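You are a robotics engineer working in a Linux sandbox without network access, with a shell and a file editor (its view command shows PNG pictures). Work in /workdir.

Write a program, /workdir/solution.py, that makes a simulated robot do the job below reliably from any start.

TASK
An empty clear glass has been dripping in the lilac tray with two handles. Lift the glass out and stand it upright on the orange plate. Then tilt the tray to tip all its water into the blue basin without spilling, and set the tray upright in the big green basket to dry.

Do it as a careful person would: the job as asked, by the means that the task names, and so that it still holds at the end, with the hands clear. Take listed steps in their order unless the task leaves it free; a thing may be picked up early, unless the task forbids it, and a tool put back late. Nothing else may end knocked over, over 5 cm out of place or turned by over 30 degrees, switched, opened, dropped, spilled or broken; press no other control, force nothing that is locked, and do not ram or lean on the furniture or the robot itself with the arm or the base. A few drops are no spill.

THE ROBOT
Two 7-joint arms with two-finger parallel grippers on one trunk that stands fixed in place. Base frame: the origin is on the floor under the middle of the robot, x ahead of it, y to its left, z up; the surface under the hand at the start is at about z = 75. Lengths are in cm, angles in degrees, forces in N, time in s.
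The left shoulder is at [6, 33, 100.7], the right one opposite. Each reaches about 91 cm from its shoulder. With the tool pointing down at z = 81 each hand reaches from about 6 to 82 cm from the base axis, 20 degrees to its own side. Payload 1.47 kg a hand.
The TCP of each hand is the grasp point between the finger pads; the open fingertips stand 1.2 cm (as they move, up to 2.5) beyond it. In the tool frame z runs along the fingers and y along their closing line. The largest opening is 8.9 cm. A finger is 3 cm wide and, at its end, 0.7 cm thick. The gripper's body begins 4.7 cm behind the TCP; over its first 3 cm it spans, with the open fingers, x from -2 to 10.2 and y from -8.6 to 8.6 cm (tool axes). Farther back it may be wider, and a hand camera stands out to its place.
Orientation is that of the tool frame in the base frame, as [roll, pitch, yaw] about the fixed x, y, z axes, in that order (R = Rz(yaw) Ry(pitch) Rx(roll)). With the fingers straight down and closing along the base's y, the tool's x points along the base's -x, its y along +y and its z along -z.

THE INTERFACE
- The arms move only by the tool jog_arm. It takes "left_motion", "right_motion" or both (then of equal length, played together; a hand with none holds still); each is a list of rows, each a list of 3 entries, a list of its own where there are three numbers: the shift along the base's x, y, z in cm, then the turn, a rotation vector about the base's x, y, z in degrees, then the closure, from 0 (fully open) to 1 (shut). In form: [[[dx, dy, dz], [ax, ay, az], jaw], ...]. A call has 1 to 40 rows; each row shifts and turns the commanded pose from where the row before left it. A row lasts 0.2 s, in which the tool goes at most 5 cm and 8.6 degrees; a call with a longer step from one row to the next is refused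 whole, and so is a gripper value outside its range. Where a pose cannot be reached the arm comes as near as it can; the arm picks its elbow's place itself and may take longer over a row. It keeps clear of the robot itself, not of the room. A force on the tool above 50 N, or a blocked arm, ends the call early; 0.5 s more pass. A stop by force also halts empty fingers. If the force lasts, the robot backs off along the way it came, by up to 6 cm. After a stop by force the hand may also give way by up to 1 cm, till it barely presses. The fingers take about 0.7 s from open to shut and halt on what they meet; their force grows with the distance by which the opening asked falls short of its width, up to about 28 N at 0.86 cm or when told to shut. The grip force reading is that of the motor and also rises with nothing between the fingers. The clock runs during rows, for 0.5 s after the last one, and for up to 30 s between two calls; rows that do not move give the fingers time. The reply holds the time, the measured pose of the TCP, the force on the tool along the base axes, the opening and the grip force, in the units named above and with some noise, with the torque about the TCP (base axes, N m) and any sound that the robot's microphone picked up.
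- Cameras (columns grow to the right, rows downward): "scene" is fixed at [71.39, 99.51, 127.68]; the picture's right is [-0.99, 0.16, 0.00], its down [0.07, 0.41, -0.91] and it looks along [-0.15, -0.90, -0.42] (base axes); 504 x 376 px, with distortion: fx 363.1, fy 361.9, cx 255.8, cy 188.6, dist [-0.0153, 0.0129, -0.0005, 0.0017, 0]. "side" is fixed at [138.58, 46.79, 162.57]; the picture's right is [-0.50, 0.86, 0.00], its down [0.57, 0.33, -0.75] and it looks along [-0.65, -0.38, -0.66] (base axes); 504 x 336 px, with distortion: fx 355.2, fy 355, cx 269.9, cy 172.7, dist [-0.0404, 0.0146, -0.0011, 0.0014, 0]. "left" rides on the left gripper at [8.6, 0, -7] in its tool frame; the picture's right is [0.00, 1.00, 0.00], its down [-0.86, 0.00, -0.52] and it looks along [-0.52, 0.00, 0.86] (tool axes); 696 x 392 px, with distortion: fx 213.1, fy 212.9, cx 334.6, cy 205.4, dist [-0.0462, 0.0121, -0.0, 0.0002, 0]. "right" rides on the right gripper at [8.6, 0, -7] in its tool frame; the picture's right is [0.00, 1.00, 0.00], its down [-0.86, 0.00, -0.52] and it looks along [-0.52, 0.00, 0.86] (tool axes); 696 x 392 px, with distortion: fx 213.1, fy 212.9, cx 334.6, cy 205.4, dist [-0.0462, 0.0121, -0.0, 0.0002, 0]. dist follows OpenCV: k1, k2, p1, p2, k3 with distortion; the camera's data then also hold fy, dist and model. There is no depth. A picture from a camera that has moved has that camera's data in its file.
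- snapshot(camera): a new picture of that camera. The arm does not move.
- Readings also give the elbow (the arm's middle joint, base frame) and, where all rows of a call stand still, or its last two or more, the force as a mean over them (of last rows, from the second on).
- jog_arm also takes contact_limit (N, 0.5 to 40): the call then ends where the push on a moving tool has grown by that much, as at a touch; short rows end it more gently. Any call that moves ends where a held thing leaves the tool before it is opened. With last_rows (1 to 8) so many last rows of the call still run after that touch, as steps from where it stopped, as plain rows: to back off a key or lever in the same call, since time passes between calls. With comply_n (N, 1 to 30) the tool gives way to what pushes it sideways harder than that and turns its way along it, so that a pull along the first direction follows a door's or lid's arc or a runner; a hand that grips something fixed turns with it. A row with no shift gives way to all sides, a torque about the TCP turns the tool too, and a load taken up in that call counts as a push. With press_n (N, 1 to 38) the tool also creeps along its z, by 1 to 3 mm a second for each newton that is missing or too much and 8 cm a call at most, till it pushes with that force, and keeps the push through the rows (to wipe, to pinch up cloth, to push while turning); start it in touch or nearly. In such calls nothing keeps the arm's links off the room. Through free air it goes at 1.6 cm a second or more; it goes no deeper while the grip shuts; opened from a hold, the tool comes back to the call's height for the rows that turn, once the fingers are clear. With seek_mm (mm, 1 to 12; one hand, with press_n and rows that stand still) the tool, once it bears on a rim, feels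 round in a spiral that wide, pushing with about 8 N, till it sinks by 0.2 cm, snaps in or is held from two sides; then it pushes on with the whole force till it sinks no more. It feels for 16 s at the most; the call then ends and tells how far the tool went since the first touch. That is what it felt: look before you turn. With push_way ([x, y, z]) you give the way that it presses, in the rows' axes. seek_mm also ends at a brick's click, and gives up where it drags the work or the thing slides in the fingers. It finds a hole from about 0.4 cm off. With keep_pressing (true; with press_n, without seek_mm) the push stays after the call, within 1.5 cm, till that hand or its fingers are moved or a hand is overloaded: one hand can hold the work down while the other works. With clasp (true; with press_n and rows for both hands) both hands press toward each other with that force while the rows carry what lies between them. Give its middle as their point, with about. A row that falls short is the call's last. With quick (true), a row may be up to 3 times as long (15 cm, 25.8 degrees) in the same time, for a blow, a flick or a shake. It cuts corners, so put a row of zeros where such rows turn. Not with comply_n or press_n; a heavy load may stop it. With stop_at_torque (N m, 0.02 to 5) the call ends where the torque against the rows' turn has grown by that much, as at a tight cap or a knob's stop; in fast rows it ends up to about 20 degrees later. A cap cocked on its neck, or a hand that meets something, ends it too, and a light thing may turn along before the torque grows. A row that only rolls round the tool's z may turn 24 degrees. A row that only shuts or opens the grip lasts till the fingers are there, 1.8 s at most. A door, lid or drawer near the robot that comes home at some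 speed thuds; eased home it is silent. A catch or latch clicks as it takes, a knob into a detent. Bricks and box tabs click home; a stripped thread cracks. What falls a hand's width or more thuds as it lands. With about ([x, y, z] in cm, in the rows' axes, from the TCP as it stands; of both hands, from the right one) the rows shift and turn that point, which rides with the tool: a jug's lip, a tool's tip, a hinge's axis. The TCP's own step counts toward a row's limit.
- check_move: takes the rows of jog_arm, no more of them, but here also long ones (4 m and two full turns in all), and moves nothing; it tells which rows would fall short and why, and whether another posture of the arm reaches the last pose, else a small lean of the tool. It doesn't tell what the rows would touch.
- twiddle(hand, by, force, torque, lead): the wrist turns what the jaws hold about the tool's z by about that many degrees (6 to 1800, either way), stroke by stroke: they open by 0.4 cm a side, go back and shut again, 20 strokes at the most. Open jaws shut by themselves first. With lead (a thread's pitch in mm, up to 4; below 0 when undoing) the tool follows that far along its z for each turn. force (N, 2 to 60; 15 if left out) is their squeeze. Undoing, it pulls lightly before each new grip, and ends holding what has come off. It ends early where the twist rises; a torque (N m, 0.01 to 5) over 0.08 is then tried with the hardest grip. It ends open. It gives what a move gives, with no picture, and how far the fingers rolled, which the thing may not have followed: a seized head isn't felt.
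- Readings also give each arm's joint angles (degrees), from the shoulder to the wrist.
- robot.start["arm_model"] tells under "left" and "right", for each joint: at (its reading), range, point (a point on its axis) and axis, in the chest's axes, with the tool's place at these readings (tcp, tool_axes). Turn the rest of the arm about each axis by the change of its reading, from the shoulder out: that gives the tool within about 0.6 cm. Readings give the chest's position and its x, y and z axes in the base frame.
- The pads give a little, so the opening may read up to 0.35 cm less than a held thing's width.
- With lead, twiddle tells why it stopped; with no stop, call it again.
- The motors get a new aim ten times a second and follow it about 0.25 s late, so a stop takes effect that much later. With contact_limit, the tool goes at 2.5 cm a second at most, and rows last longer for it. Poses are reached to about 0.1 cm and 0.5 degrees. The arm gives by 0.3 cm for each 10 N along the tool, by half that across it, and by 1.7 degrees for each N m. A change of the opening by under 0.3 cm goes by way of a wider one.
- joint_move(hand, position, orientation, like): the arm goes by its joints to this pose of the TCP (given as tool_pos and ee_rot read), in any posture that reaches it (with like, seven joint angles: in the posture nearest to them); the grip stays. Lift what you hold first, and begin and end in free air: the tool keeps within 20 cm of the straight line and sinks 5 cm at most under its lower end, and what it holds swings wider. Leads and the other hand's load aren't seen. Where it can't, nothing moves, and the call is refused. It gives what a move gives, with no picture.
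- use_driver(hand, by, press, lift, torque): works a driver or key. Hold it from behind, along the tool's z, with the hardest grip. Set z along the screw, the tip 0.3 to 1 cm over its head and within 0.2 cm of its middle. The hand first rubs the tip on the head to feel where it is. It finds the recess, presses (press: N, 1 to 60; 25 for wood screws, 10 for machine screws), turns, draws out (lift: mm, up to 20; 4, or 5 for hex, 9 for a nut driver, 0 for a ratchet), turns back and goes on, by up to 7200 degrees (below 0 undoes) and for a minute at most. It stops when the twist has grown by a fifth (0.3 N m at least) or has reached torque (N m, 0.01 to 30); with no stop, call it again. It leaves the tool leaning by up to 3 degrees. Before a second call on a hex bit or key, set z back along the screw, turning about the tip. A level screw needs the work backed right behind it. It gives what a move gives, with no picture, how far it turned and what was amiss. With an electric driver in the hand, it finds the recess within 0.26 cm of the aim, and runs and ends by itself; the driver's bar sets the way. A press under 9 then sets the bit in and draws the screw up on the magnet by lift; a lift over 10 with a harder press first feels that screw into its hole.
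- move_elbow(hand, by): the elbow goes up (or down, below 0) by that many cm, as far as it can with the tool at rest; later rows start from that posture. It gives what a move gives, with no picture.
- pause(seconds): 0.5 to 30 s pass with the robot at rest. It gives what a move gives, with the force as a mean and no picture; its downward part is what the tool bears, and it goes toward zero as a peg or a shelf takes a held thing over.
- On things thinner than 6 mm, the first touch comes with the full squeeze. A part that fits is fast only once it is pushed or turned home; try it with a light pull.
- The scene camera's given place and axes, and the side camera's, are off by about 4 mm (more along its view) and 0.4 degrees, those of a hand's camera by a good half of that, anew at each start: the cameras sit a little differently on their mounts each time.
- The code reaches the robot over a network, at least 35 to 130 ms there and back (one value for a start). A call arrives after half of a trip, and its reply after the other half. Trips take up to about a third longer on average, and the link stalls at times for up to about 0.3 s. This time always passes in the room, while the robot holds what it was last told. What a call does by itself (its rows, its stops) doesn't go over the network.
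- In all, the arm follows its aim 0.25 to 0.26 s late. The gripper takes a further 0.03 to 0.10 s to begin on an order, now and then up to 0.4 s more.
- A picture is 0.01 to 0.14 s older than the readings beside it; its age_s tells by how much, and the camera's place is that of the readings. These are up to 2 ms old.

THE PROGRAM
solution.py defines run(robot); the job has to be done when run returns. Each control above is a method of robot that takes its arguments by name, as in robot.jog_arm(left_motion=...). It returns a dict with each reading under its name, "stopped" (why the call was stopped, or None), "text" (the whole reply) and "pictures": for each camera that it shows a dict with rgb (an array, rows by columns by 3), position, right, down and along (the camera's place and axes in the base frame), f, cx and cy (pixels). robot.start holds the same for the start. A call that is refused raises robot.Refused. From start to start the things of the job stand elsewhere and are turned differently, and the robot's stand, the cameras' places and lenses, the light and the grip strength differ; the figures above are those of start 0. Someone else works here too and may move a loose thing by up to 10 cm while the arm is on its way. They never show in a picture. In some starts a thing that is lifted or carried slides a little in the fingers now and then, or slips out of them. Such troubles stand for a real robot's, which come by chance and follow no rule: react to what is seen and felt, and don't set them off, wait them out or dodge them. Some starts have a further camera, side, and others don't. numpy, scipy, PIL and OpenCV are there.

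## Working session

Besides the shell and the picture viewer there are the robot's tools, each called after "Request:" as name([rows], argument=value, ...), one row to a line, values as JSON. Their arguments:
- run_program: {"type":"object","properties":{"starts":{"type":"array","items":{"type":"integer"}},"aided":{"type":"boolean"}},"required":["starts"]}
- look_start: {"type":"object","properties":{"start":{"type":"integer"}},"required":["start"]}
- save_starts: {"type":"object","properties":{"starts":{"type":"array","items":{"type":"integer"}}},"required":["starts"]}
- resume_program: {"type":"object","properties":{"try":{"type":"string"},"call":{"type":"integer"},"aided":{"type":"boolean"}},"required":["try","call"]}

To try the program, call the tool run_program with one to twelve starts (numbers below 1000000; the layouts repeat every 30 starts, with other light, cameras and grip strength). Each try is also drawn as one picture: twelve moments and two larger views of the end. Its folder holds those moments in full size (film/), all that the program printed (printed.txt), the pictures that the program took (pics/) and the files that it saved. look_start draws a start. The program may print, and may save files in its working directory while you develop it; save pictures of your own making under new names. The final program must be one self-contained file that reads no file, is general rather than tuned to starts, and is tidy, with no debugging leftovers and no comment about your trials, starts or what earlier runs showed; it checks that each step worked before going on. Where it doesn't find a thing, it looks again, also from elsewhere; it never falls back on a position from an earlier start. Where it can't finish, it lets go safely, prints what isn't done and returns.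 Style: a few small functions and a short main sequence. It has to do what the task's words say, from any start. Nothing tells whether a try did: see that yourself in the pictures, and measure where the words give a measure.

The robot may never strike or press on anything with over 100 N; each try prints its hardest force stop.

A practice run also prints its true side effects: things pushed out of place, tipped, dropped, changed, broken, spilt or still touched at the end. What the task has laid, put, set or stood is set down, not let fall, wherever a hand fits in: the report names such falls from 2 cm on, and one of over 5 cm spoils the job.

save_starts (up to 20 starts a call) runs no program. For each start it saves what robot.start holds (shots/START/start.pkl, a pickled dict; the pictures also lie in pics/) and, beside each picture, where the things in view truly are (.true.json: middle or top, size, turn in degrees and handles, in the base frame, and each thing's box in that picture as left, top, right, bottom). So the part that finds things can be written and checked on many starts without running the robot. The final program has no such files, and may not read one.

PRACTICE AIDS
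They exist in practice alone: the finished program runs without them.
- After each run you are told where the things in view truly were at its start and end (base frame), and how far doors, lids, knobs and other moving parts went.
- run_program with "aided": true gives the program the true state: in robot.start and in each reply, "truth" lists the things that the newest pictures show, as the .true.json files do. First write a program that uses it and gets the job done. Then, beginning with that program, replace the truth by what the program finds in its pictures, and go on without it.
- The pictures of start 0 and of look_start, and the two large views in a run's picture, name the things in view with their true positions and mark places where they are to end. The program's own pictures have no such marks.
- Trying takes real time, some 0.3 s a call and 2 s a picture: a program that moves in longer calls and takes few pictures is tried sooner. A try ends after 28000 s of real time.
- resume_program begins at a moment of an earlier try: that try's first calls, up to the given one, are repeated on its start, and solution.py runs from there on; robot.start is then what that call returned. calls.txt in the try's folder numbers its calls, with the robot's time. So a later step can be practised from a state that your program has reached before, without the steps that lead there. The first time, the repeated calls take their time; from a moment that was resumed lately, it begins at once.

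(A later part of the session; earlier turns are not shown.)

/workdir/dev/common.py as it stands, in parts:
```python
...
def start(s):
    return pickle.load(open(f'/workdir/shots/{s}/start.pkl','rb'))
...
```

View /workdir/runs/012_start24/film.png

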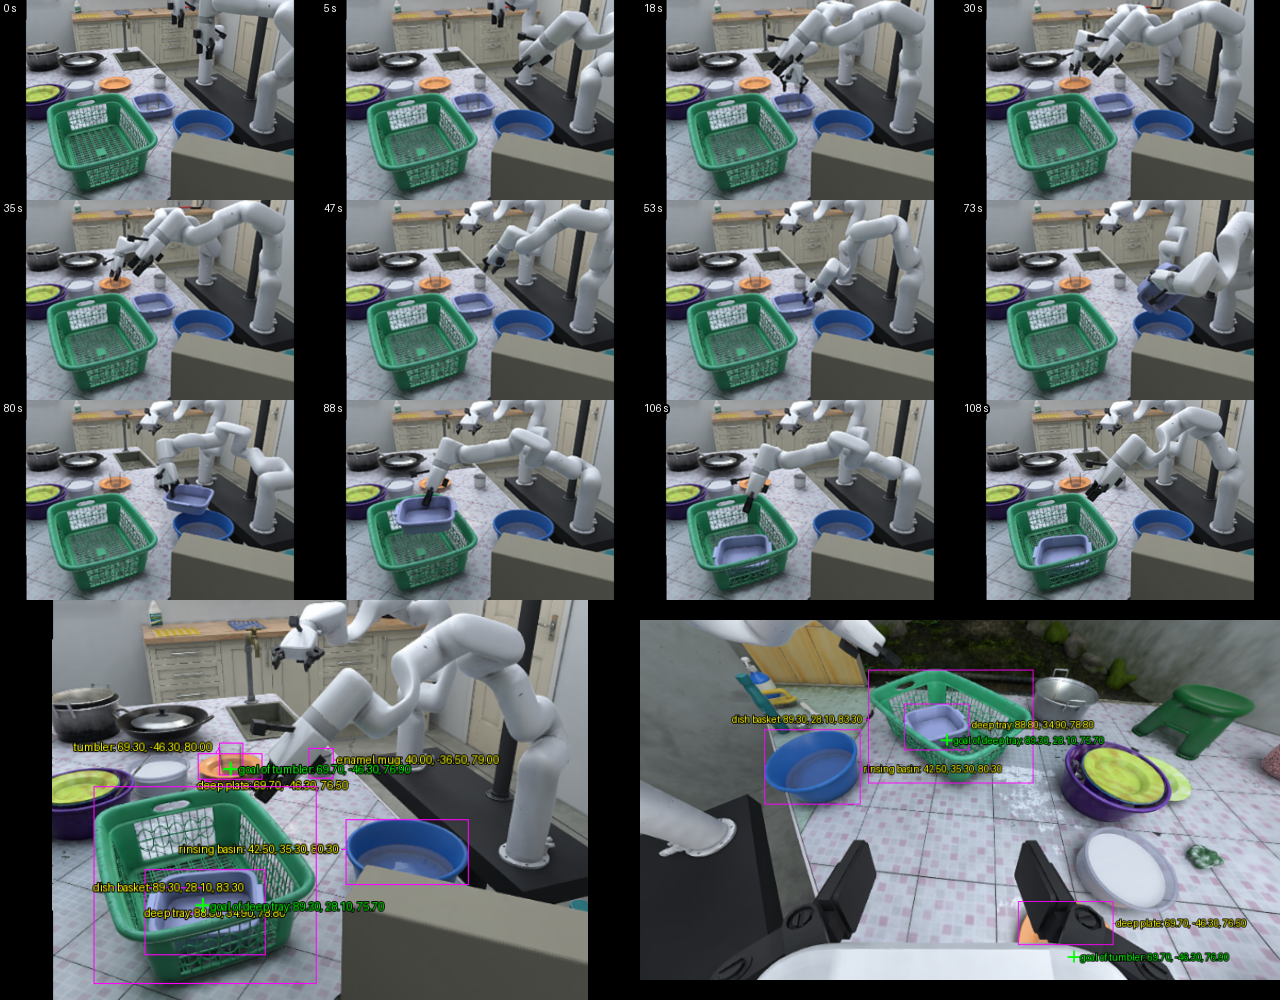

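```bash
cd /workdir/dev; cat base.py | head -60; python - <<'E'
from common import *
st=start(0); print(st['arm_model']['left'])
E
```

```text
import numpy as np, pickle
from scipy.spatial.transform import Rotation as Rot
DOWN = np.diag([-1.0, 1.0, -1.0])
def Rz(a): return Rot.from_euler('z', a, degrees=True).as_matrix()
def Ry(a): return Rot.from_euler('y', a, degrees=True).as_matrix()
def Rx(a): return Rot.from_euler('x', a, degrees=True).as_matrix()
class Arm:
    def __init__(s, robot, side):
        s.r, s.side, s.jaw = robot, side, 0.0
        s.last = robot.start
    def pose(s):
        return np.array(s.last[s.side+'_tool_pos'], float), Rot.from_euler('xyz', s.last[s.side+'_ee_rot'], degrees=True).as_matrix()
    def rows(s, p, R, step=4.0, turn=8.0, frm=None):
        p0, R0 = frm or s.pose()
        R = R0 if R is None else R
        d = np.array(p, float)-p0; w = Rot.from_matrix(R@R0.T).as_rotvec(degrees=True)
        n = max(1, int(np.ceil(max(np.linalg.norm(d)/step, np.linalg.norm(w)/turn))))
        return [[(d/n).tolist(), (w/n).tolist(), s.jaw]]*n
    def jog(s, rows, **k):
        for i in range(0, len(rows), 40):
            s.last = s.r.jog_arm(**{s.side+'_motion': rows[i:i+40]}, **k)
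            if s.last['stopped']:
                print('STOP', s.last['stopped']); break
        return s.last
    def go(s, p, R=None, step=4.0, turn=8.0, **k):
        s.jog(s.rows(p, R, step, turn), **k)
        q, Q = s.pose()
        e = 0 if R is None else np.degrees(Rot.from_matrix(R@Q.T).magnitude())
        print(s.side[0], q, 'err %.1f %.1f'%(np.linalg.norm(q-p), e), 'F', s.last[s.side+'_ft_force'], 'w', s.last[s.side+'_grip_width'], 'q', np.round(s.last[s.side+'_joint angles']).astype(int).tolist())
    def grip(s, jaw):
        s.jaw = jaw
        s.jog([[[0,0,0],[0,0,0],jaw]])
        print('grip', s.last[s.side+'_grip_width'], s.last[s.side+'_finger_force'], s.last[s.side+'_ft_force'], s.last[s.side+'_moment'])
    def snap(s, cam=None):
        return s.r.snapshot(camera=cam or s.side)
    def weigh(s, t=2):
        r = s.r.pause(seconds=t); s.last = r
        print('weigh', r[s.side+'_ft_force'], r[s.side+'_moment'], r[s.side+'_grip_width'], r[s.side+'_finger_force'])
def tool(az, tilt=0.0):
    return Rz(az) @ Ry(-tilt) @ np.diag([1.0, -1.0, -1.0])
def truth(reply):
    return {t['name']: t for t in reply['truth']}
def wall(az, tilt, roll):
    return Rz(az) @ Rx(roll) @ Ry(-tilt) @ np.diag([1.0, -1.0, -1.0])
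{'at': [54.42, -26.49, -17.86, 106.0, -7.98, 99.45, -142.97], 'range': [[-175.0, 175.0], [-116.0, 118.0], [-175.0, 175.0], [-3.0, 181.0], [-175.0, 175.0], [-95.0, 178.0], [-175.0, 175.0]], 'point': [[6.0, 33.0, 0.0], [6.0, 33.0, 0.0], [-1.6, 43.63, 26.22], [2.31, 40.93, 28.45], [28.95, 22.17, 41.56], [28.95, 22.17, 41.56], [34.99, 17.61, 31.84]], 'axis': [[0.0, 0.0, -1.0], [0.8133, 0.5818, 0.0], [0.2595, -0.3628, -0.895], [0.6144, 0.7771, -0.1368], [-0.7878, 0.5944, -0.1615], [0.6023, 0.7983, 0.0002], [0.0021, -0.0018, 1.0]], 'slides': [False, False, False, False, False, False, False], 'tcp': [34.96, 17.64, 16.86], 'tool_axes': [[-1.0, 0.0001, 0.0021], [0.0001, 1.0, 0.0018], [-0.0021, 0.0018, -1.0]]}
```

```bash
cd /workdir; cat -n dev/final.py | sed -n 1,330p
```

```text
     1	"""Stand the glass on the plate, tip the tray's water into the basin, set the tray in the basket.
     2	
     3	The right hand moves the glass and then keeps watch; the left hand moves the tray.
     4	Lengths are in cm and angles in degrees. A pose is a 4 x 4 matrix in the base frame.
     5	"""
     6	import cv2
     7	import numpy as np
     8	from scipy.spatial.transform import Rotation
     9	
    10	
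    11	class Trouble(Exception):
    12	    """A step did not work out."""
    13	
    14	
    15	# ---------------------------------------------------------------- geometry
    16	
    17	def turn(axis, degrees):
    18	    return Rotation.from_euler(axis, degrees, degrees=True).as_matrix()
    19	
    20	
    21	def pose(place=(0, 0, 0), axes=np.eye(3)):
    22	    return np.vstack([np.c_[axes, place], [0, 0, 0, 1.0]])
    23	
    24	
    25	def apply(frame, points):
    26	    return np.asarray(points) @ frame[:3, :3].T + frame[:3, 3]
    27	
    28	
    29	def shifted(frame, by):
    30	    return pose(frame[:3, 3] + by, frame[:3, :3])
    31	
    32	
    33	def unit(vectors):
    34	    return vectors / (np.linalg.norm(vectors, axis=-1, keepdims=True) + 1e-9)
    35	
    36	
    37	def bearing(vector):
    38	    return np.degrees(np.arctan2(vector[1], vector[0]))
    39	
    40	
    41	def tilt(frame):
    42	    return np.degrees(np.arccos(np.clip(frame[2, 2], -1, 1)))
    43	
    44	
    45	def apart(a, b):
    46	    return np.linalg.norm(a[:2, 3] - b[:2, 3])
    47	
    48	
    49	def gap(a, b):
    50	    """The shift and the rotation vector that lead from pose a to pose b."""
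    51	    return b[:3, 3] - a[:3, 3], Rotation.from_matrix(b[:3, :3] @ a[:3, :3].T).as_rotvec(degrees=True)
    52	
    53	
    54	def between(a, b, step, swing):
    55	    """Evenly spaced poses from a (left out) to b."""
    56	    shift, spin = gap(a, b)
    57	    count = int(max(np.linalg.norm(shift) / step, np.linalg.norm(spin) / swing) * 0.999) + 1
    58	    return [pose(a[:3, 3] + part * shift, Rotation.from_rotvec(part * spin, degrees=True).as_matrix() @ a[:3, :3])
    59	            for part in np.arange(1, count + 1) / count]
    60	
    61	
    62	def aim(heading, lean, roll=0):
    63	    """Tool axes with the fingers down, leaning towards the heading, and the camera on that side."""
    64	    return turn('z', heading) @ turn('x', roll) @ turn('y', -lean) @ np.diag([1.0, -1.0, -1.0])
    65	
    66	
    67	def ring(half_x, half_y, z, power=2, count=72):
    68	    """Points on a level ellipse, which a higher power makes squarer."""
    69	    angles = np.linspace(0, 2 * np.pi, count, endpoint=False)
    70	    cos, sin = np.cos(angles), np.sin(angles)
    71	    radius = (abs(cos) ** power + abs(sin) ** power) ** (-1 / power)
    72	    return np.c_[half_x * radius * cos, half_y * radius * sin, np.full(count, z)]
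    73	
    74	
    75	def outside(points, half_x, half_y, corner):
    76	    """Level distance of points from a rectangle with round corners; negative within it."""
    77	    x, y = abs(points[..., 0]) - half_x + corner, abs(points[..., 1]) - half_y + corner
    78	    return np.hypot(x.clip(0), y.clip(0)) + np.minimum(np.maximum(x, y), 0) - corner
    79	
    80	
    81	def plane(xs, ys, z):
    82	    return np.stack(np.broadcast_arrays(xs[:, None], ys, z), -1)
    83	
    84	
    85	# ---------------------------------------------------------------- the things and the robot
    86	
    87	class Thing:
    88	    """Shape (rings, the rim first) and colour of a thing. Its frame lies on the table under its middle."""
    89	
    90	    def __init__(self, name, rings, hue=None, chroma=None, yaws=(0,), enough=0.35):
    91	        self.name, self.hue, self.chroma, self.yaws, self.enough = name, hue, chroma, yaws, enough
    92	        self.rim, self.points = rings[0], np.vstack(rings)
    93	        self.half_x, self.half_y, self.height = self.points.max(0)
    94	        self.corner = (self.half_x + self.half_y - self.rim[:, :2].sum(1).max()) / (2 - 2 ** 0.5)
    95	
    96	
    97	GLASS = Thing('glass', [ring(3.8, 3.8, 9.6), ring(3.3, 3.3, 0.4)], enough=0.6)
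    98	PLATE = Thing('plate', [ring(11.3, 11.3, 2.8)], -50, 0.25, enough=0.28)
    99	BASIN = Thing('basin', [ring(14, 14, 10.4), ring(11.2, 11.2, 0.8)], 146, 0.4, enough=0.25)
   100	TRAY = Thing('tray', [ring(11.15, 11.15, 5.8, 5.3), ring(11.15, 11.15, 5.1, 5.3), ring(9.7, 9.7, 0.3, 5.3)],
   101	             105, 0.1, range(-45, 45, 10), enough=0.28)
   102	BASKET = Thing('basket', [ring(19.2, 27.1, 16.5, 5.3), ring(13.9, 21.4, 1, 6.5)],
   103	               201, 0.4, range(-90, 90, 6), enough=0.4)
   104	
   105	TABLE = 75.0
   106	UP = np.array([0, 0, 1.0])
   107	BASKET_FLOOR = 0.7
   108	HANDLES = np.array([[x, y, 6.0] for x in (-11.7, 11.7) for y in (-3, -1, 1, 3)])
   109	SPOUT = np.array([8.75, 8.75, 6.1])
   110	TRAY_GRIP = pose([0, -10.05, 4.6], aim(0, 25, 19))
   111	GLASS_GRIP = pose([0.7, 0, 7.2], aim(0, 20))
   112	
   113	SHOULDER = {'left': np.array([6, 33, 100.7]), 'right': np.array([6, -33, 100.7])}
   114	WRIST_REACH = 64.9
   115	OPENING = 8.9
   116	CAMERA = np.array([8.6, 0, -7])
   117	HAND = np.vstack([ring(1.5, 3, 2.5, 6, 8), ring(1.3, 6.3, -4.5, 6, 8), ring(2.8, 5.2, -8, 4, 16),
   118	                  ring(3.6, 4.8, -13, 3, 16), ring(3.8, 3.9, -18, 2, 16),
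   119	                  [[x, y, z] for y in (-1.5, 1.5) for x, z in ((-5.6, -7.8), (-5.6, -12), (10.8, -8))]])
   120	LOOKOUTS = {'left': [pose([45, 36, 114], aim(-60, 40)), pose([68, 28, 114], aim(0, 45)),
   121	                     pose([55, 12, 118], aim(-40, 35))],
   122	            'right': [pose([52, -26, 116], aim(55, 65)), pose([50, -30, 116], aim(15, 35)),
   123	                      pose([50, -14, 118], aim(55, 35))]}
   124	
   125	
   126	# ---------------------------------------------------------------- seeing
   127	
   128	class View:
   129	    """A picture whose colours can be read at points of the room; what the own hand hides is NaN."""
   130	
   131	    def __init__(self, picture, white=None):
   132	        self.picture = picture
   133	        self.place = np.array(picture['position'], float)
   134	        self.axes = np.array([picture[key] for key in ('right', 'down', 'along')], float)
   135	        self.logs = np.log(cv2.GaussianBlur(np.float32(picture['rgb']), (0, 0), 0.8) + 12)
   136	        rows, columns = np.indices(self.logs.shape[:2])
   137	        near_fingers = (rows > picture['cy']) & (abs(columns - picture['cx']) < 120 + rows - picture['cy'])
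   138	        dark = cv2.dilate(np.uint8(self.logs.max(2) < np.log(75)), np.ones((5, 5))) > 0
   139	        self.logs[dark & near_fingers | (rows > 0.9 * len(rows))] = np.nan
   140	        self.white = self.table_colour() if white is None else white
   141	
   142	    def colours(self, points):
   143	        """Logarithms of red, green and blue at a grid of points."""
   144	        local = (points - self.place) @ self.axes.T
   145	        flat = local[..., :2] / local[..., 2:].clip(0.01)
   146	        square, lens = (flat ** 2).sum(-1, keepdims=True).clip(0, 9), self.picture
   147	        flat = flat * (1 + lens['dist'][0] * square + lens['dist'][1] * square ** 2)
   148	        pixels = (flat * [lens['f'], lens['fy']] + [lens['cx'], lens['cy']]).clip(-9, 9999)
   149	        return cv2.remap(self.logs, np.float32(pixels), None, cv2.INTER_LINEAR, borderValue=(np.nan,) * 3)
   150	
   151	    def table_colour(self):
   152	        seen = self.colours(plane(np.arange(35, 95.0), np.arange(-40, 30.0), TABLE)).reshape(-1, 3)
   153	        seen = seen[(seen.mean(1) > np.nanmedian(seen.mean(1)) - 0.3) & (seen.max(1) < np.log(260))]
   154	        white = np.zeros(3)
   155	        for share in (70, 50):
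   156	            off_colour = (seen - white).std(1)
   157	            white = np.median(seen[off_colour <= np.percentile(off_colour, share)], axis=0)
   158	        return white
   159	
   160	    def likeness(self, thing, points, glare=False):
   161	        """How much the points look like the thing. The clear glass only darkens what lies behind it."""
   162	        seen = self.colours(points)
   163	        if thing.hue is None:
   164	            return -seen.max(-1) / 0.3
   165	        red, green, blue = np.moveaxis(seen - self.white, -1, 0)
   166	        tint = (red - green + 1j * (blue - green)) * np.exp(-1j * np.radians(thing.hue)) / thing.chroma
   167	        overexposed = glare & (seen[..., 2] > np.log(261))
   168	        return np.clip(tint.real - 3 * (abs(tint.imag) - 0.25).clip(0) - 0.2 + 9 * overexposed, 0, 1)
   169	
   170	
   171	def guesses(view, thing, around, reach):
   172	    """The few poses on the table at which the picture best shows the thing's rim."""
   173	    cell, pad = (0.25 if thing is GLASS else 1.0), 35
   174	    steps = np.arange(-reach - pad * cell, reach + pad * cell, cell)
   175	    grid = plane(steps + around[0], steps + around[1], TABLE + thing.height)
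   176	    plan, size, scores = view.likeness(thing, grid), len(steps) - 2 * pad, []
   177	    for yaw in thing.yaws:
   178	        rim = (thing.rim @ turn('z', yaw).T)[:, :2] / cell + pad
   179	        out = 1.2 * unit(np.roll(rim, -1, 0) - np.roll(rim, 1, 0)) @ [[0, -1], [1, 0]]
   180	        scores.append(sum(np.nan_to_num(plan[a:a + size, b:b + size] - plan[c:c + size, d:d + size]).clip(-1, 1)
   181	                          for a, b, c, d in np.c_[rim - out, rim + out].round().astype(int)))
   182	    best, which = np.float32(np.max(scores, 0)), np.argmax(scores, 0)
   183	    peaks = sorted(map(tuple, np.argwhere(best == cv2.dilate(best, np.ones((5, 5))))), key=lambda at: -best[at])
   184	    return [pose([*grid[i + pad, j + pad, :2], TABLE], turn('z', thing.yaws[which[i, j]])) for i, j in peaks[:6]]
   185	
   186	
   187	def outline(view, thing, frame, count=120):
   188	    """Points on the thing's silhouette at that pose, and the way outward from each."""
   189	    points = apply(frame, thing.points)
   190	    local = (points - view.place) @ view.axes.T
   191	    hull = cv2.convexHull(np.float32(local[:, :2] / local[:, 2:].clip(0.5)), returnPoints=False).ravel()
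   192	    loop = points[np.r_[hull, hull[0]]]
   193	    way = np.r_[0, np.cumsum(np.linalg.norm(np.diff(loop, axis=0), axis=1))]
   194	    edge = np.stack([np.interp(np.arange(count) / count * way[-1], way, line) for line in loop.T], -1)
   195	    out = unit(np.cross(np.roll(edge, -1, 0) - np.roll(edge, 1, 0), edge - view.place))
   196	    return edge, out * np.sign(((edge - points.mean(0)) * out).sum(1, keepdims=True))
   197	
   198	
   199	def nearest_edges(view, thing, edge, out, span, glare):
   200	    """How far outward of each silhouette point the likeness falls off most, and by how much."""
   201	    steps = np.linspace(-1.4, 1.4, 57) * span
   202	    sums = np.cumsum(view.likeness(thing, edge[:, None] + out[:, None] * steps[:, None], glare), 1)
   203	    falls = np.nan_to_num(2 * sums[:, 8:-8] - sums[:, :-16] - sums[:, 16:]) / 8
   204	    return steps[8:-8][falls.argmax(1)] + 0.025 * span, falls.max(1) * ~np.isnan(sums[:, -1])
   205	
   206	
   207	def fit(view, thing, frame, pinch=None):
   208	    """Pull a pose onto the edges in the picture; gives it and the share of the outline that agrees.
   209	
   210	    The thing stays flat on the table, unless a pinch point is given about which it may swing.
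   211	    """
   212	    stiffness = np.array([1e-3, 1e-3, 1e6, 1e9, 1e9, 1] if pinch is None else [2, 2, 2, 14, 14, 14])
   213	    moved = np.zeros(6)
   214	    for span in np.array([3, 2, 1.2, 0.8, 0.8]) * (0.6 if thing is GLASS else 1):
   215	        pivot = frame[:3, 3] if pinch is None else pinch + moved[:3]
   216	        edge, out = outline(view, thing, frame)
   217	        offsets, falls = nearest_edges(view, thing, edge, out, span, pinch is not None)
   218	        effect, step = np.c_[out, np.cross(edge - pivot, out)], np.zeros(6)
   219	        for _ in range(5):
   220	            misses = (offsets - effect @ step) / (0.45 * span)
   221	            weighted = effect.T * np.clip(2 * falls - 0.3, 0, 1) / (1 + misses ** 2) ** 2
   222	            step = np.linalg.solve(weighted @ effect + np.diag(stiffness), weighted @ offsets - stiffness * moved)
   223	        moved += step
   224	        frame = pose(pivot + step[:3], Rotation.from_rotvec(step[3:]).as_matrix()) @ pose(-pivot) @ frame
   225	    beyond = view.likeness(thing, edge[:, None] + out[:, None] * np.linspace(1.5, 3.5, 9)[:, None])
   226	    overflows = np.nan_to_num(beyond).mean(1) > 0.3
   227	    return frame, np.where(overflows, -1, (falls > 0.25) & (abs(misses) < 1)).mean()
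   228	
   229	
   230	def with_handles_aside(view, tray):
   231	    """The tray's pose with its handles along x and the wall at -y facing the left arm."""
   232	    def merit(frame):
   233	        handles = np.nan_to_num(view.likeness(TRAY, apply(frame, HANDLES)[None], glare=True)).mean()
   234	        return handles + 0.1 * frame[0, 1]
   235	    return max((tray @ pose(axes=turn('z', yaw)) for yaw in (0, 90, 180, 270)), key=merit)
   236	
   237	
   238	def finger_offset(view, tool):
   239	    """How far along the closing line the picture shows the open fingers off their true middle."""
   240	    ys, zs = np.arange(2, 7, 0.02), np.arange(-2, 0.5, 0.05)
   241	    pads = [ys[np.isnan(view.colours(apply(tool, plane(zs, side * ys, -1.5)[..., ::-1]))[..., 0]).argmax(1)]
   242	            for side in (1, -1)]
   243	    plausible = abs(pads[0] + pads[1] - OPENING) < 0.8
   244	    return np.median((pads[0] - pads[1])[plausible]) / 2 if plausible.any() else 0.0
   245	
   246	
   247	# ---------------------------------------------------------------- moving
   248	
   249	class Arm:
   250	    """One arm, with its camera and what it holds."""
   251	
   252	    def __init__(self, robot, side):
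   253	        self.robot, self.side = robot, side
   254	        self.white = View(robot.start['pictures'][side]).white
   255	        self.jaw, self.load, self.hold, self.source = 0.0, None, None, None
   256	        self.read(robot.start)
   257	        self.target = self.pose
   258	
   259	    def read(self, reply):
   260	        self.pose = pose(reply[self.side + '_tool_pos'], turn('xyz', reply[self.side + '_ee_rot']))
   261	        self.width, self.stopped = reply[self.side + '_grip_width'], reply.get('stopped')
   262	
   263	    def look(self):
   264	        reply = self.robot.snapshot(camera=self.side)
   265	        return View(reply['pictures'][self.side], self.white)
   266	
   267	    def rows(self, path):
   268	        return [[*(part.tolist() for part in gap(a, b)), self.jaw] for a, b in zip([self.target, *path], path)]
   269	
   270	    def reaches(self, *path):
   271	        return 'short' not in self.robot.check_move(**{self.side + '_motion': self.rows(path)})['text']
   272	
   273	    def attempt(self, *path, step=3.5, swing=7.0, **limits):
   274	        """Go through the poses; tells whether the hand arrived."""
   275	        rows = self.rows([p for a, b in zip([self.target, *path], path) for p in between(a, b, step, swing)])
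   276	        for first in range(0, len(rows), 40):
   277	            self.read(self.robot.jog_arm(**{self.side + '_motion': rows[first:first + 40]}, **limits))
   278	            if self.stopped:
   279	                break
   280	        shift, spin = map(np.linalg.norm, gap(self.pose, path[-1]))
   281	        arrived = not self.stopped and shift < 1 and spin < 3
   282	        self.target = path[-1] if arrived else self.pose
   283	        if self.load and not self.grips():
   284	            lost, self.load = self.load, None
   285	            raise Trouble(f'the {lost.name} slipped out of the fingers')
   286	        return arrived
   287	
   288	    def move(self, *path, **how):
   289	        if not self.attempt(*path, **how):
   290	            raise Trouble(f'the {self.side} hand did not get through: {self.stopped or "out of reach"}')
   291	
   292	    def rise(self, height):
   293	        if self.target[2, 3] < TABLE + height:
   294	            self.attempt(shifted(self.target, (TABLE + height - self.target[2, 3]) * UP), step=2)
   295	
   296	    def set_jaw(self, jaw):
   297	        self.jaw = jaw
   298	        self.read(self.robot.jog_arm(**{self.side + '_motion': self.rows([self.target])}))
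   299	
   300	    def grips(self):
   301	        return self.width > OPENING * (1 - self.jaw) + 0.6
   302	
   303	    def grasp(self, thing, frame, jaw):
   304	        self.set_jaw(jaw)
   305	        if not self.grips():
   306	            raise Trouble(f'the fingers missed the {thing.name}')
   307	        self.load, self.hold, self.source = thing, np.linalg.inv(frame) @ self.target, frame
   308	
   309	    def release(self):
   310	        self.set_jaw(0.0 if self.load is GLASS else 0.68)
   311	        self.load = None
   312	
   313	    def lower_onto(self, frame):
   314	        """Lower the load until it touches; gives how far above that pose this was."""
   315	        goal = frame @ self.hold
   316	        self.attempt(shifted(goal, -1.8 * UP), step=0.25, contact_limit=3)
   317	        return self.pose[2, 3] - goal[2, 3]
   318	
   319	    def outward(self, frame):
   320	        return unit((frame[:3, 3] - SHOULDER[self.side]) * [1, 1, 0])
   321	
   322	
   323	def overhead(place, axes, height):
   324	    """The hand's pose that puts its camera this high over a place on the table."""
   325	    return pose(np.array([*place[:2], TABLE + height]) - axes @ CAMERA, axes)
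   326	
   327	
   328	class Room:
   329	    """The two arms, and where each thing was last seen."""
   330	
```

```bash
cd /workdir; cat -n dev/final.py | sed -n 330,640p; cat dev/trace_tail.py; cat dev/mk.sh
```

```text
   330	
   331	    def __init__(self, robot):
   332	        self.robot, self.at = robot, {}
   333	        self.left, self.right = Arm(robot, 'left'), Arm(robot, 'right')
   334	
   335	    def spot(self, thing, view):
   336	        """Look for a coloured thing in a picture and note its pose; tells whether it is there."""
   337	        tries = guesses(view, thing, (65, 0), 70) + [self.at[thing]] * (thing in self.at) if thing in self.at \
   338	            else guesses(view, thing, (65, 0), 70)
   339	        frame, share = max((fit(view, thing, guess) for guess in tries), key=lambda result: result[1])
   340	        if share >= thing.enough:
   341	            self.at[thing] = with_handles_aside(view, frame) if thing is TRAY else frame
   342	        return share >= thing.enough
   343	
   344	    def find(self, thing, arm):
   345	        """Look for a thing from where the arm is, then from the lookouts of the free arms."""
   346	        if self.spot(thing, arm.look()):
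   347	            return self.at[thing]
   348	        for helper in (arm, self.left if arm is self.right else self.right):
   349	            if helper.load is None:
   350	                helper.rise(35)
   351	                for lookout in LOOKOUTS[helper.side]:
   352	                    helper.move(lookout)
   353	                    if self.spot(thing, helper.look()):
   354	                        helper.move(LOOKOUTS[helper.side][0])
   355	                        return self.at[thing]
   356	                helper.move(LOOKOUTS[helper.side][0])
   357	        raise Trouble(f'the {thing.name} was not found')
   358	
   359	    def reach_for(self, thing, go, eye, tolerance):
   360	        """Go to a thing, and again as long as the eye then sees it somewhere else."""
   361	        for _ in range(4):
   362	            known = self.at[thing]
   363	            go(known)
   364	            if not self.spot(thing, eye.look()):
   365	                self.find(thing, eye)
   366	            elif displacement(thing, known, self.at[thing]) < tolerance:
   367	                return known
   368	        raise Trouble(f'the {thing.name} could not be made out from near')
   369	
   370	    def low_path(self, arm, frames, margin):
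   371	        """Hand poses that take the load through the frames, raised just enough to pass over everything."""
   372	        body = np.vstack([arm.load.points, apply(arm.hold, HAND)])
   373	        points = np.array([apply(frame, body) for frame in frames])
   374	        floor = np.zeros(points.shape[:2])
   375	        for thing, frame in self.at.items():
   376	            if thing is not arm.load:
   377	                over = outside(apply(np.linalg.inv(frame), points), thing.half_x, thing.half_y, thing.corner) < 1.5
   378	                floor = np.maximum(floor, over * thing.height)
   379	        needs = (TABLE + floor + margin - points[..., 2]).max(1).clip(0)
   380	        steps = np.arange(len(frames))
   381	        lifts = (needs - 1.5 * abs(steps[:, None] - steps)).max(1)
   382	        return [shifted(frame, lift * UP) @ arm.hold for frame, lift in zip(frames, lifts)]
   383	
   384	    def carry(self, arm, goal, margin):
   385	        """Carry the load, level and low, to above a pose."""
   386	        start = arm.target @ np.linalg.inv(arm.hold)
   387	        start = pose([*start[:2, 3], TABLE], turn('z', bearing(start[:3, 0])))
   388	        arm.move(*self.low_path(arm, [start, *between(start, goal, 1.5, 5)], margin), step=2.2, swing=6)
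   389	
   390	
   391	def displacement(thing, a, b):
   392	    """How far the thing's rim lies off at pose b from where it lies at pose a."""
   393	    return np.linalg.norm(apply(a, thing.rim)[:, None] - apply(b, thing.rim), axis=2).min(1).max()
   394	
   395	
   396	# ---------------------------------------------------------------- the glass
   397	
   398	def facing(arm, frame):
   399	    """The pose of a round thing, turned the way that suits the arm."""
   400	    return pose(frame[:3, 3], turn('z', bearing(arm.outward(frame)) + 22))
   401	
   402	
   403	def find_glass(room, places):
   404	    """Look straight down around each place in turn; from there the upright glass shows as a dark ring."""
   405	    arm = room.right
   406	    for frame in places:
   407	        for _ in range(3):
   408	            arm.move(overhead(frame[:3, 3], (facing(arm, frame) @ GLASS_GRIP)[:3, :3], 30.5))
   409	            view, centre = arm.look(), frame
   410	            frame, share = max((fit(view, GLASS, guess) for guess in guesses(view, GLASS, centre[:2, 3], 9)),
   411	                               key=lambda result: result[1])
   412	            if apart(frame, centre) < 1.5:
   413	                if share >= GLASS.enough:
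   414	                    return facing(arm, frame)
   415	                break
   416	    raise Trouble('the glass was not found standing upright')
   417	
   418	
   419	def pick_glass(room):
   420	    arm = room.right
   421	    places = [room.find(TRAY, arm), room.at[PLATE]]
   422	    if arm.hold is not None:
   423	        places.insert(0, arm.target @ np.linalg.inv(arm.hold))
   424	    arm.rise(20)
   425	    arm.set_jaw(0.0)
   426	    rough = find_glass(room, places)
   427	    arm.move(shifted(rough @ GLASS_GRIP, 5.8 * UP))
   428	    view = arm.look()
   429	    view.place -= finger_offset(view, arm.pose) * arm.pose[:3, 1]
   430	    glass, share = fit(view, GLASS, rough)
   431	    if share < 0.45 or apart(glass, rough) > 1.2:
   432	        raise Trouble('the glass is no longer between the fingers')
   433	    glass = pose(glass[:3, 3], rough[:3, :3])
   434	    grip = glass @ GLASS_GRIP
   435	    arm.attempt(shifted(grip, 5 * UP), grip, step=0.5, contact_limit=4)
   436	    if arm.pose[2, 3] > grip[2, 3] + 1:
   437	        raise Trouble('the fingers met something on the way down to the glass')
   438	    arm.grasp(GLASS, glass, 0.3)
   439	
   440	
   441	def stand_glass(room):
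   442	    arm = room.right
   443	    if arm.load is None:
   444	        pick_glass(room)
   445	    room.reach_for(PLATE, lambda plate: room.carry(arm, facing(arm, plate), 2.0), arm, 1.0)
   446	    place = facing(arm, room.at[PLATE])
   447	    arm.move(shifted(place @ arm.hold, 3 * UP), step=1, contact_limit=3)
   448	    arm.lower_onto(place)
   449	    arm.release()
   450	    arm.rise(15)
   451	    room.at[GLASS] = find_glass(room, [place])
   452	    room.spot(PLATE, arm.look())
   453	    if apart(room.at[GLASS], room.at[PLATE]) > 2.5:
   454	        del room.at[GLASS]
   455	        raise Trouble('the glass does not stand in the middle of the plate')
   456	    arm.move(LOOKOUTS['right'][0])
   457	
   458	
   459	# ---------------------------------------------------------------- the tray
   460	
   461	def check_hold(arm, eye):
   462	    """See how the tray lies in the fingers, since it may sag or slide; gives its pose."""
   463	    tray, share = fit(eye.look(), TRAY, arm.pose @ np.linalg.inv(arm.hold), pinch=arm.pose[:3, 3] + UP)
   464	    if share < TRAY.enough:
   465	        raise Trouble('the tray is not seen in the hand')
   466	    if eye is arm:
   467	        arm.hold = np.linalg.inv(tray) @ arm.pose
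   468	    return tray
   469	
   470	
   471	def pick_tray(room):
   472	    """Pinch the middle of the nearer wall that has no handle, and draw the tray free."""
   473	    arm = room.left
   474	    arm.rise(25)
   475	    arm.set_jaw(0.5)
   476	    room.find(TRAY, room.right)
   477	    room.reach_for(TRAY, lambda tray: arm.move(tray @ pose([0, 0, 20]) @ TRAY_GRIP), arm, 2.0)
   478	    room.reach_for(TRAY, lambda tray: arm.move(tray @ pose([0, -2.2, 7]) @ TRAY_GRIP), arm, 1.0)
   479	    tray = room.at[TRAY]
   480	    arm.move(tray @ TRAY_GRIP, step=0.5, contact_limit=4)
   481	    arm.grasp(TRAY, tray, 1.0)
   482	    arm.move(tray @ pose([0, -1, 2]) @ arm.hold, tray @ pose([0, -4, 3.5]) @ arm.hold, step=1)
   483	    check_hold(arm, arm)
   484	
   485	
   486	def pouring(basin, way, tip):
   487	    """The tray's pose when it is tipped that far over its corner, towards the way, into the basin."""
   488	    axes = turn('z', way)
   489	    spout = basin[:3, 3] - 2.5 * axes[:, 0] + (BASIN.height + 3) * UP
   490	    return pose(spout, axes @ turn('y', tip) @ turn('z', -45)) @ pose(-SPOUT)
   491	
   492	
   493	def pour_path(room, basin, way, tips):
   494	    return room.low_path(room.left, [pouring(basin, way, tip) for tip in tips], 3.3)
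   495	
   496	
   497	def empty_tray(room):
   498	    arm = room.left
   499	    if arm.load is None:
   500	        pick_tray(room)
   501	    way = bearing(arm.outward(room.at[BASIN])) + 90
   502	
   503	    def present(basin):
   504	        if tilt(arm.target @ np.linalg.inv(arm.hold)) < 20:
   505	            room.carry(arm, shifted(pouring(basin, way, 0), -(BASIN.height + 3 - SPOUT[2]) * UP), 3.3)
   506	            check_hold(arm, arm)
   507	        arm.move(*pour_path(room, basin, way, range(0, 31, 3)), step=2.2, swing=4)
   508	
   509	    room.reach_for(BASIN, present, room.right, 2.0)
   510	    basin = room.at[BASIN]
   511	    arm.move(*pour_path(room, basin, way, [*range(32, 66, 2), *range(66, 107, 5)]), step=2.2, swing=6)
   512	    room.robot.pause(seconds=3)
   513	    tipped = tilt(check_hold(arm, room.right))
   514	    arm.move(*pour_path(room, basin, way, range(105, -1, -7)), swing=8)
   515	    if tipped < 92:
   516	        raise Trouble('the tray was not tipped far enough')
   517	
   518	
   519	def basket_room(points, basket):
   520	    """How far points are from the basket's sloping walls, or from its rim if they are above it."""
   521	    local = apply(np.linalg.inv(basket), points)
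   522	    height = local[..., 2].clip(BASKET_FLOOR, BASKET.height) - BASKET_FLOOR
   523	    inside = -outside(local, 13.4 + 0.235 * height, 20.5 + 0.28 * height, 4 + 0.1 * height)
   524	    above = local[..., 2] - BASKET.height
   525	    return np.where(above > 0, np.hypot(np.where(inside > 0, inside, np.minimum(inside + 2.2, 0)), above), inside)
   526	
   527	
   528	def berth(arm, basket):
   529	    """The tray's pose on the basket's floor that leaves most room for tray, hand and wrist, within reach."""
   530	    offsets = plane(np.arange(-4, 4.1, 0.25), np.arange(-9, 9.1), BASKET_FLOOR).reshape(-1, 3)
   531	    places, shoulder, options = apply(basket, offsets), SHOULDER[arm.side], []
   532	    for yaw in range(-75, 30, 5):
   533	        hand = pose(axes=turn('z', yaw)) @ arm.hold
   534	        body = np.vstack([np.vstack([TRAY.points[::3], HANDLES * 1.04]) @ turn('z', yaw).T, apply(hand, HAND)])
   535	        along, flange = hand[:3, 2], places + apply(hand, [0, 0, -24.7])
   536	        inward = unit(np.cross(np.cross(along, shoulder - flange), along))
   537	        wrist, across = flange + 7.6 * inward, np.cross(inward, along)
   538	        spare = np.min([basket_room(places[:, None] + body, basket).min(1),
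   539	                        *(basket_room(wrist + side * across, basket) - 4.6 for side in (-3, 0, 3)),
   540	                        basket_room(flange + 3.5 * (along + inward), basket) - 3.2,
   541	                        3 * (WRIST_REACH - np.linalg.norm(wrist - shoulder, axis=1))], 0)
   542	        merit = np.minimum(spare, 2.5) - 0.04 * np.linalg.norm(offsets[:, :2], axis=1) - 0.003 * abs(yaw)
   543	        options.append((merit.max(), pose(places[merit.argmax()], turn('z', yaw))))
   544	    return max(options, key=lambda option: option[0])[1]
   545	
   546	
   547	def stow_tray(room):
   548	    arm = room.left
   549	    if arm.load is None:
   550	        pick_tray(room)
   551	    back = -arm.outward(room.at[BASKET])
   552	    basket = room.reach_for(BASKET, lambda basket: room.carry(arm, shifted(berth(arm, basket), 3 * back), 3.3),
   553	                            room.right, 1.8)
   554	    check_hold(arm, arm)
   555	    place = berth(arm, basket)
   556	    goal = place @ arm.hold
   557	    arm.move(shifted(goal, 3 * back + 19 * UP))
   558	    if not arm.attempt(shifted(goal, back + 11 * UP), shifted(goal, 3.5 * UP), step=1, contact_limit=5) \
   559	            or arm.lower_onto(place) > 1.5:
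   560	        arm.move(shifted(goal, back + 11 * UP), shifted(goal, 3 * back + 19 * UP), step=1)
   561	        raise Trouble('the tray caught on something in the basket')
   562	    arm.release()
   563	    arm.move(shifted(arm.target, 5 * UP), shifted(goal, 3 * back + 16 * UP), step=1)
   564	    arm.move(pose([*(place[:3, 3] + 14 * back)[:2], TABLE + 31], aim(0, 45)))
   565	    tray, share = fit(arm.look(), TRAY, place)
   566	    if share < 0.45 or apart(tray, place) > 4:
   567	        raise Trouble('the tray does not stand flat in the basket')
   568	
   569	
   570	# ---------------------------------------------------------------- the job
   571	
   572	def survey(room):
   573	    left = room.left
   574	    room.find(PLATE, room.right)
   575	    left.move(LOOKOUTS['left'][0])
   576	    for thing in (TRAY, BASIN, BASKET):
   577	        room.find(thing, left)
   578	    room.reach_for(BASKET, lambda basket: left.move(
   579	        overhead(basket[:3, 3] - 16 * left.outward(basket), aim(0, 45), 50)), left, 3.0)
   580	
   581	
   582	def persist(step, room, tries=4):
   583	    """Run a step, and start it afresh from the state it left if it goes wrong."""
   584	    for tries_left in reversed(range(tries)):
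   585	        try:
   586	            return step(room)
   587	        except (Trouble, room.robot.Refused) as why:
   588	            if not tries_left:
   589	                raise Trouble(why) from why
   590	            print(f'Trying again: {why}.')
   591	
   592	
   593	def let_go(room, arm):
   594	    """Put what the arm holds back where it was taken from, and lift the hand clear."""
   595	    try:
   596	        if arm.load:
   597	            room.carry(arm, arm.source, 3.3)
   598	            arm.lower_onto(arm.source)
   599	            arm.release()
   600	        arm.rise(30)
   601	    except (Trouble, room.robot.Refused) as why:
   602	        print(f'The {arm.side} hand could not be cleared: {why}.')
   603	
   604	
   605	def run(robot):
   606	    room = Room(robot)
   607	    steps = [(survey, 'finding the things'), (stand_glass, 'standing the glass on the plate'),
   608	             (empty_tray, 'emptying the tray into the basin'), (stow_tray, 'setting the tray in the basket')]
   609	    for index, (step, _) in enumerate(steps):
   610	        try:
   611	            persist(step, room)
   612	        except Trouble as why:
   613	            let_go(room, room.right)
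   614	            let_go(room, room.left)
   615	            print(f'Gave up because {why}. Not done: {"; ".join(name for _, name in steps[index:])}.')
   616	            return
   617	    print('Done: the glass stands on the plate and the emptied tray in the basket.')


# ======== practice only ========
_run = run
def run(robot):
    import pickle, sys, time, traceback
    np.set_printoptions(precision=2, suppress=True, linewidth=200)
    out = open('trace.txt', 'w'); LOG = []; last = {'r': robot.start}
    def who():
        names = [f.name for f in traceback.extract_stack() if f.filename == _run.__code__.co_filename]
        return '/'.join(n for n in names if n not in ('run', 'persist', 'who', 'call', '<lambda>', 'move', 'attempt', 'look', '<genexpr>', 'traced', 'say'))
    def say(*a): print(*a, file=out, flush=True)
    class Proxy:
        start, Refused = robot.start, robot.Refused
        def __getattr__(self, name):
            def call(**k):
                r = getattr(robot, name)(**k)
                if name == 'check_move':
                    say('      check', who(), r['text'][:150].replace('\n', ' ')); return r
                if name == 'snapshot':
                    last['truth'] = {t['name']: t for t in r.get('truth', [])}
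                    LOG.append(dict(tag=who(), cam=k['camera'], pic=r['pictures'][k['camera']], truth=last['truth'],
                                    poses={s: pose(last['r'][s + '_tool_pos'], turn('xyz', last['r'][s + '_ee_rot'])) for s in ('left', 'right')}))
                    return r
                last['r'] = r
                s = 'left' if 'left_motion' in k or k.get('hand') == 'left' or name == 'pause' else 'right'
                say('%5.1f' % r['t'], s[0], who(), len(k.get(s + '_motion', [])), np.array(r[s + '_tool_pos']), 'F', r[s + '_ft_force'], 'w', r[s + '_grip_width'],
                    'q', np.round(r[s + '_joint angles']).astype(int).tolist(), (r['stopped'] or '')[:90],
                    *[l[:120] for l in r['text'].split('\n') if 'sound' in l or 'heard' in l or 'short' in l])
                return r
            return call
    NAME = {'glass': 'tumbler', 'plate': 'deep plate', 'basin': 'rinsing basin', 'tray': 'deep tray', 'basket': 'basket'}
    global fit
    plain, best = fit, {}
    def traced(view, thing, frame, pinch=None):
        T, n = plain(view, thing, frame, pinch)
        key = (len(LOG), thing.name)
        if n > best.get(key, (-9,))[0]: best[key] = (n, T, who(), last.get('truth', {}).get(NAME[thing.name]))
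        return T, n
    fit = traced
    try:
        _run(Proxy())
    finally:
        fit = plain
        for (k, name), (n, T, w, t) in best.items():
            e = '' if not t else 'err %s tilt %s' % (apply(T, [0, 0, 3.1 * (name == 'tray')])[:2 + (name == 'tray')] - t.get('centre', t.get('top'))[:2 + (name == 'tray')], t.get('tilt'))
            say('FIT', k - 1, LOG[k - 1]['cam'][0], w, name, 'n %.2f' % n, T[:3, 3], 'yaw %.0f tilt %.1f' % (bearing(T[:3, 0]), tilt(T)), e)
        for e in LOG: e['pic'] = dict(e['pic'])
        pickle.dump(LOG, open('log.pkl', 'wb'))
cd /workdir/dev; cat final.py trace_tail.py > ../solution.py; python -m pyflakes final.py 2>/dev/null; python -c "import final"
```

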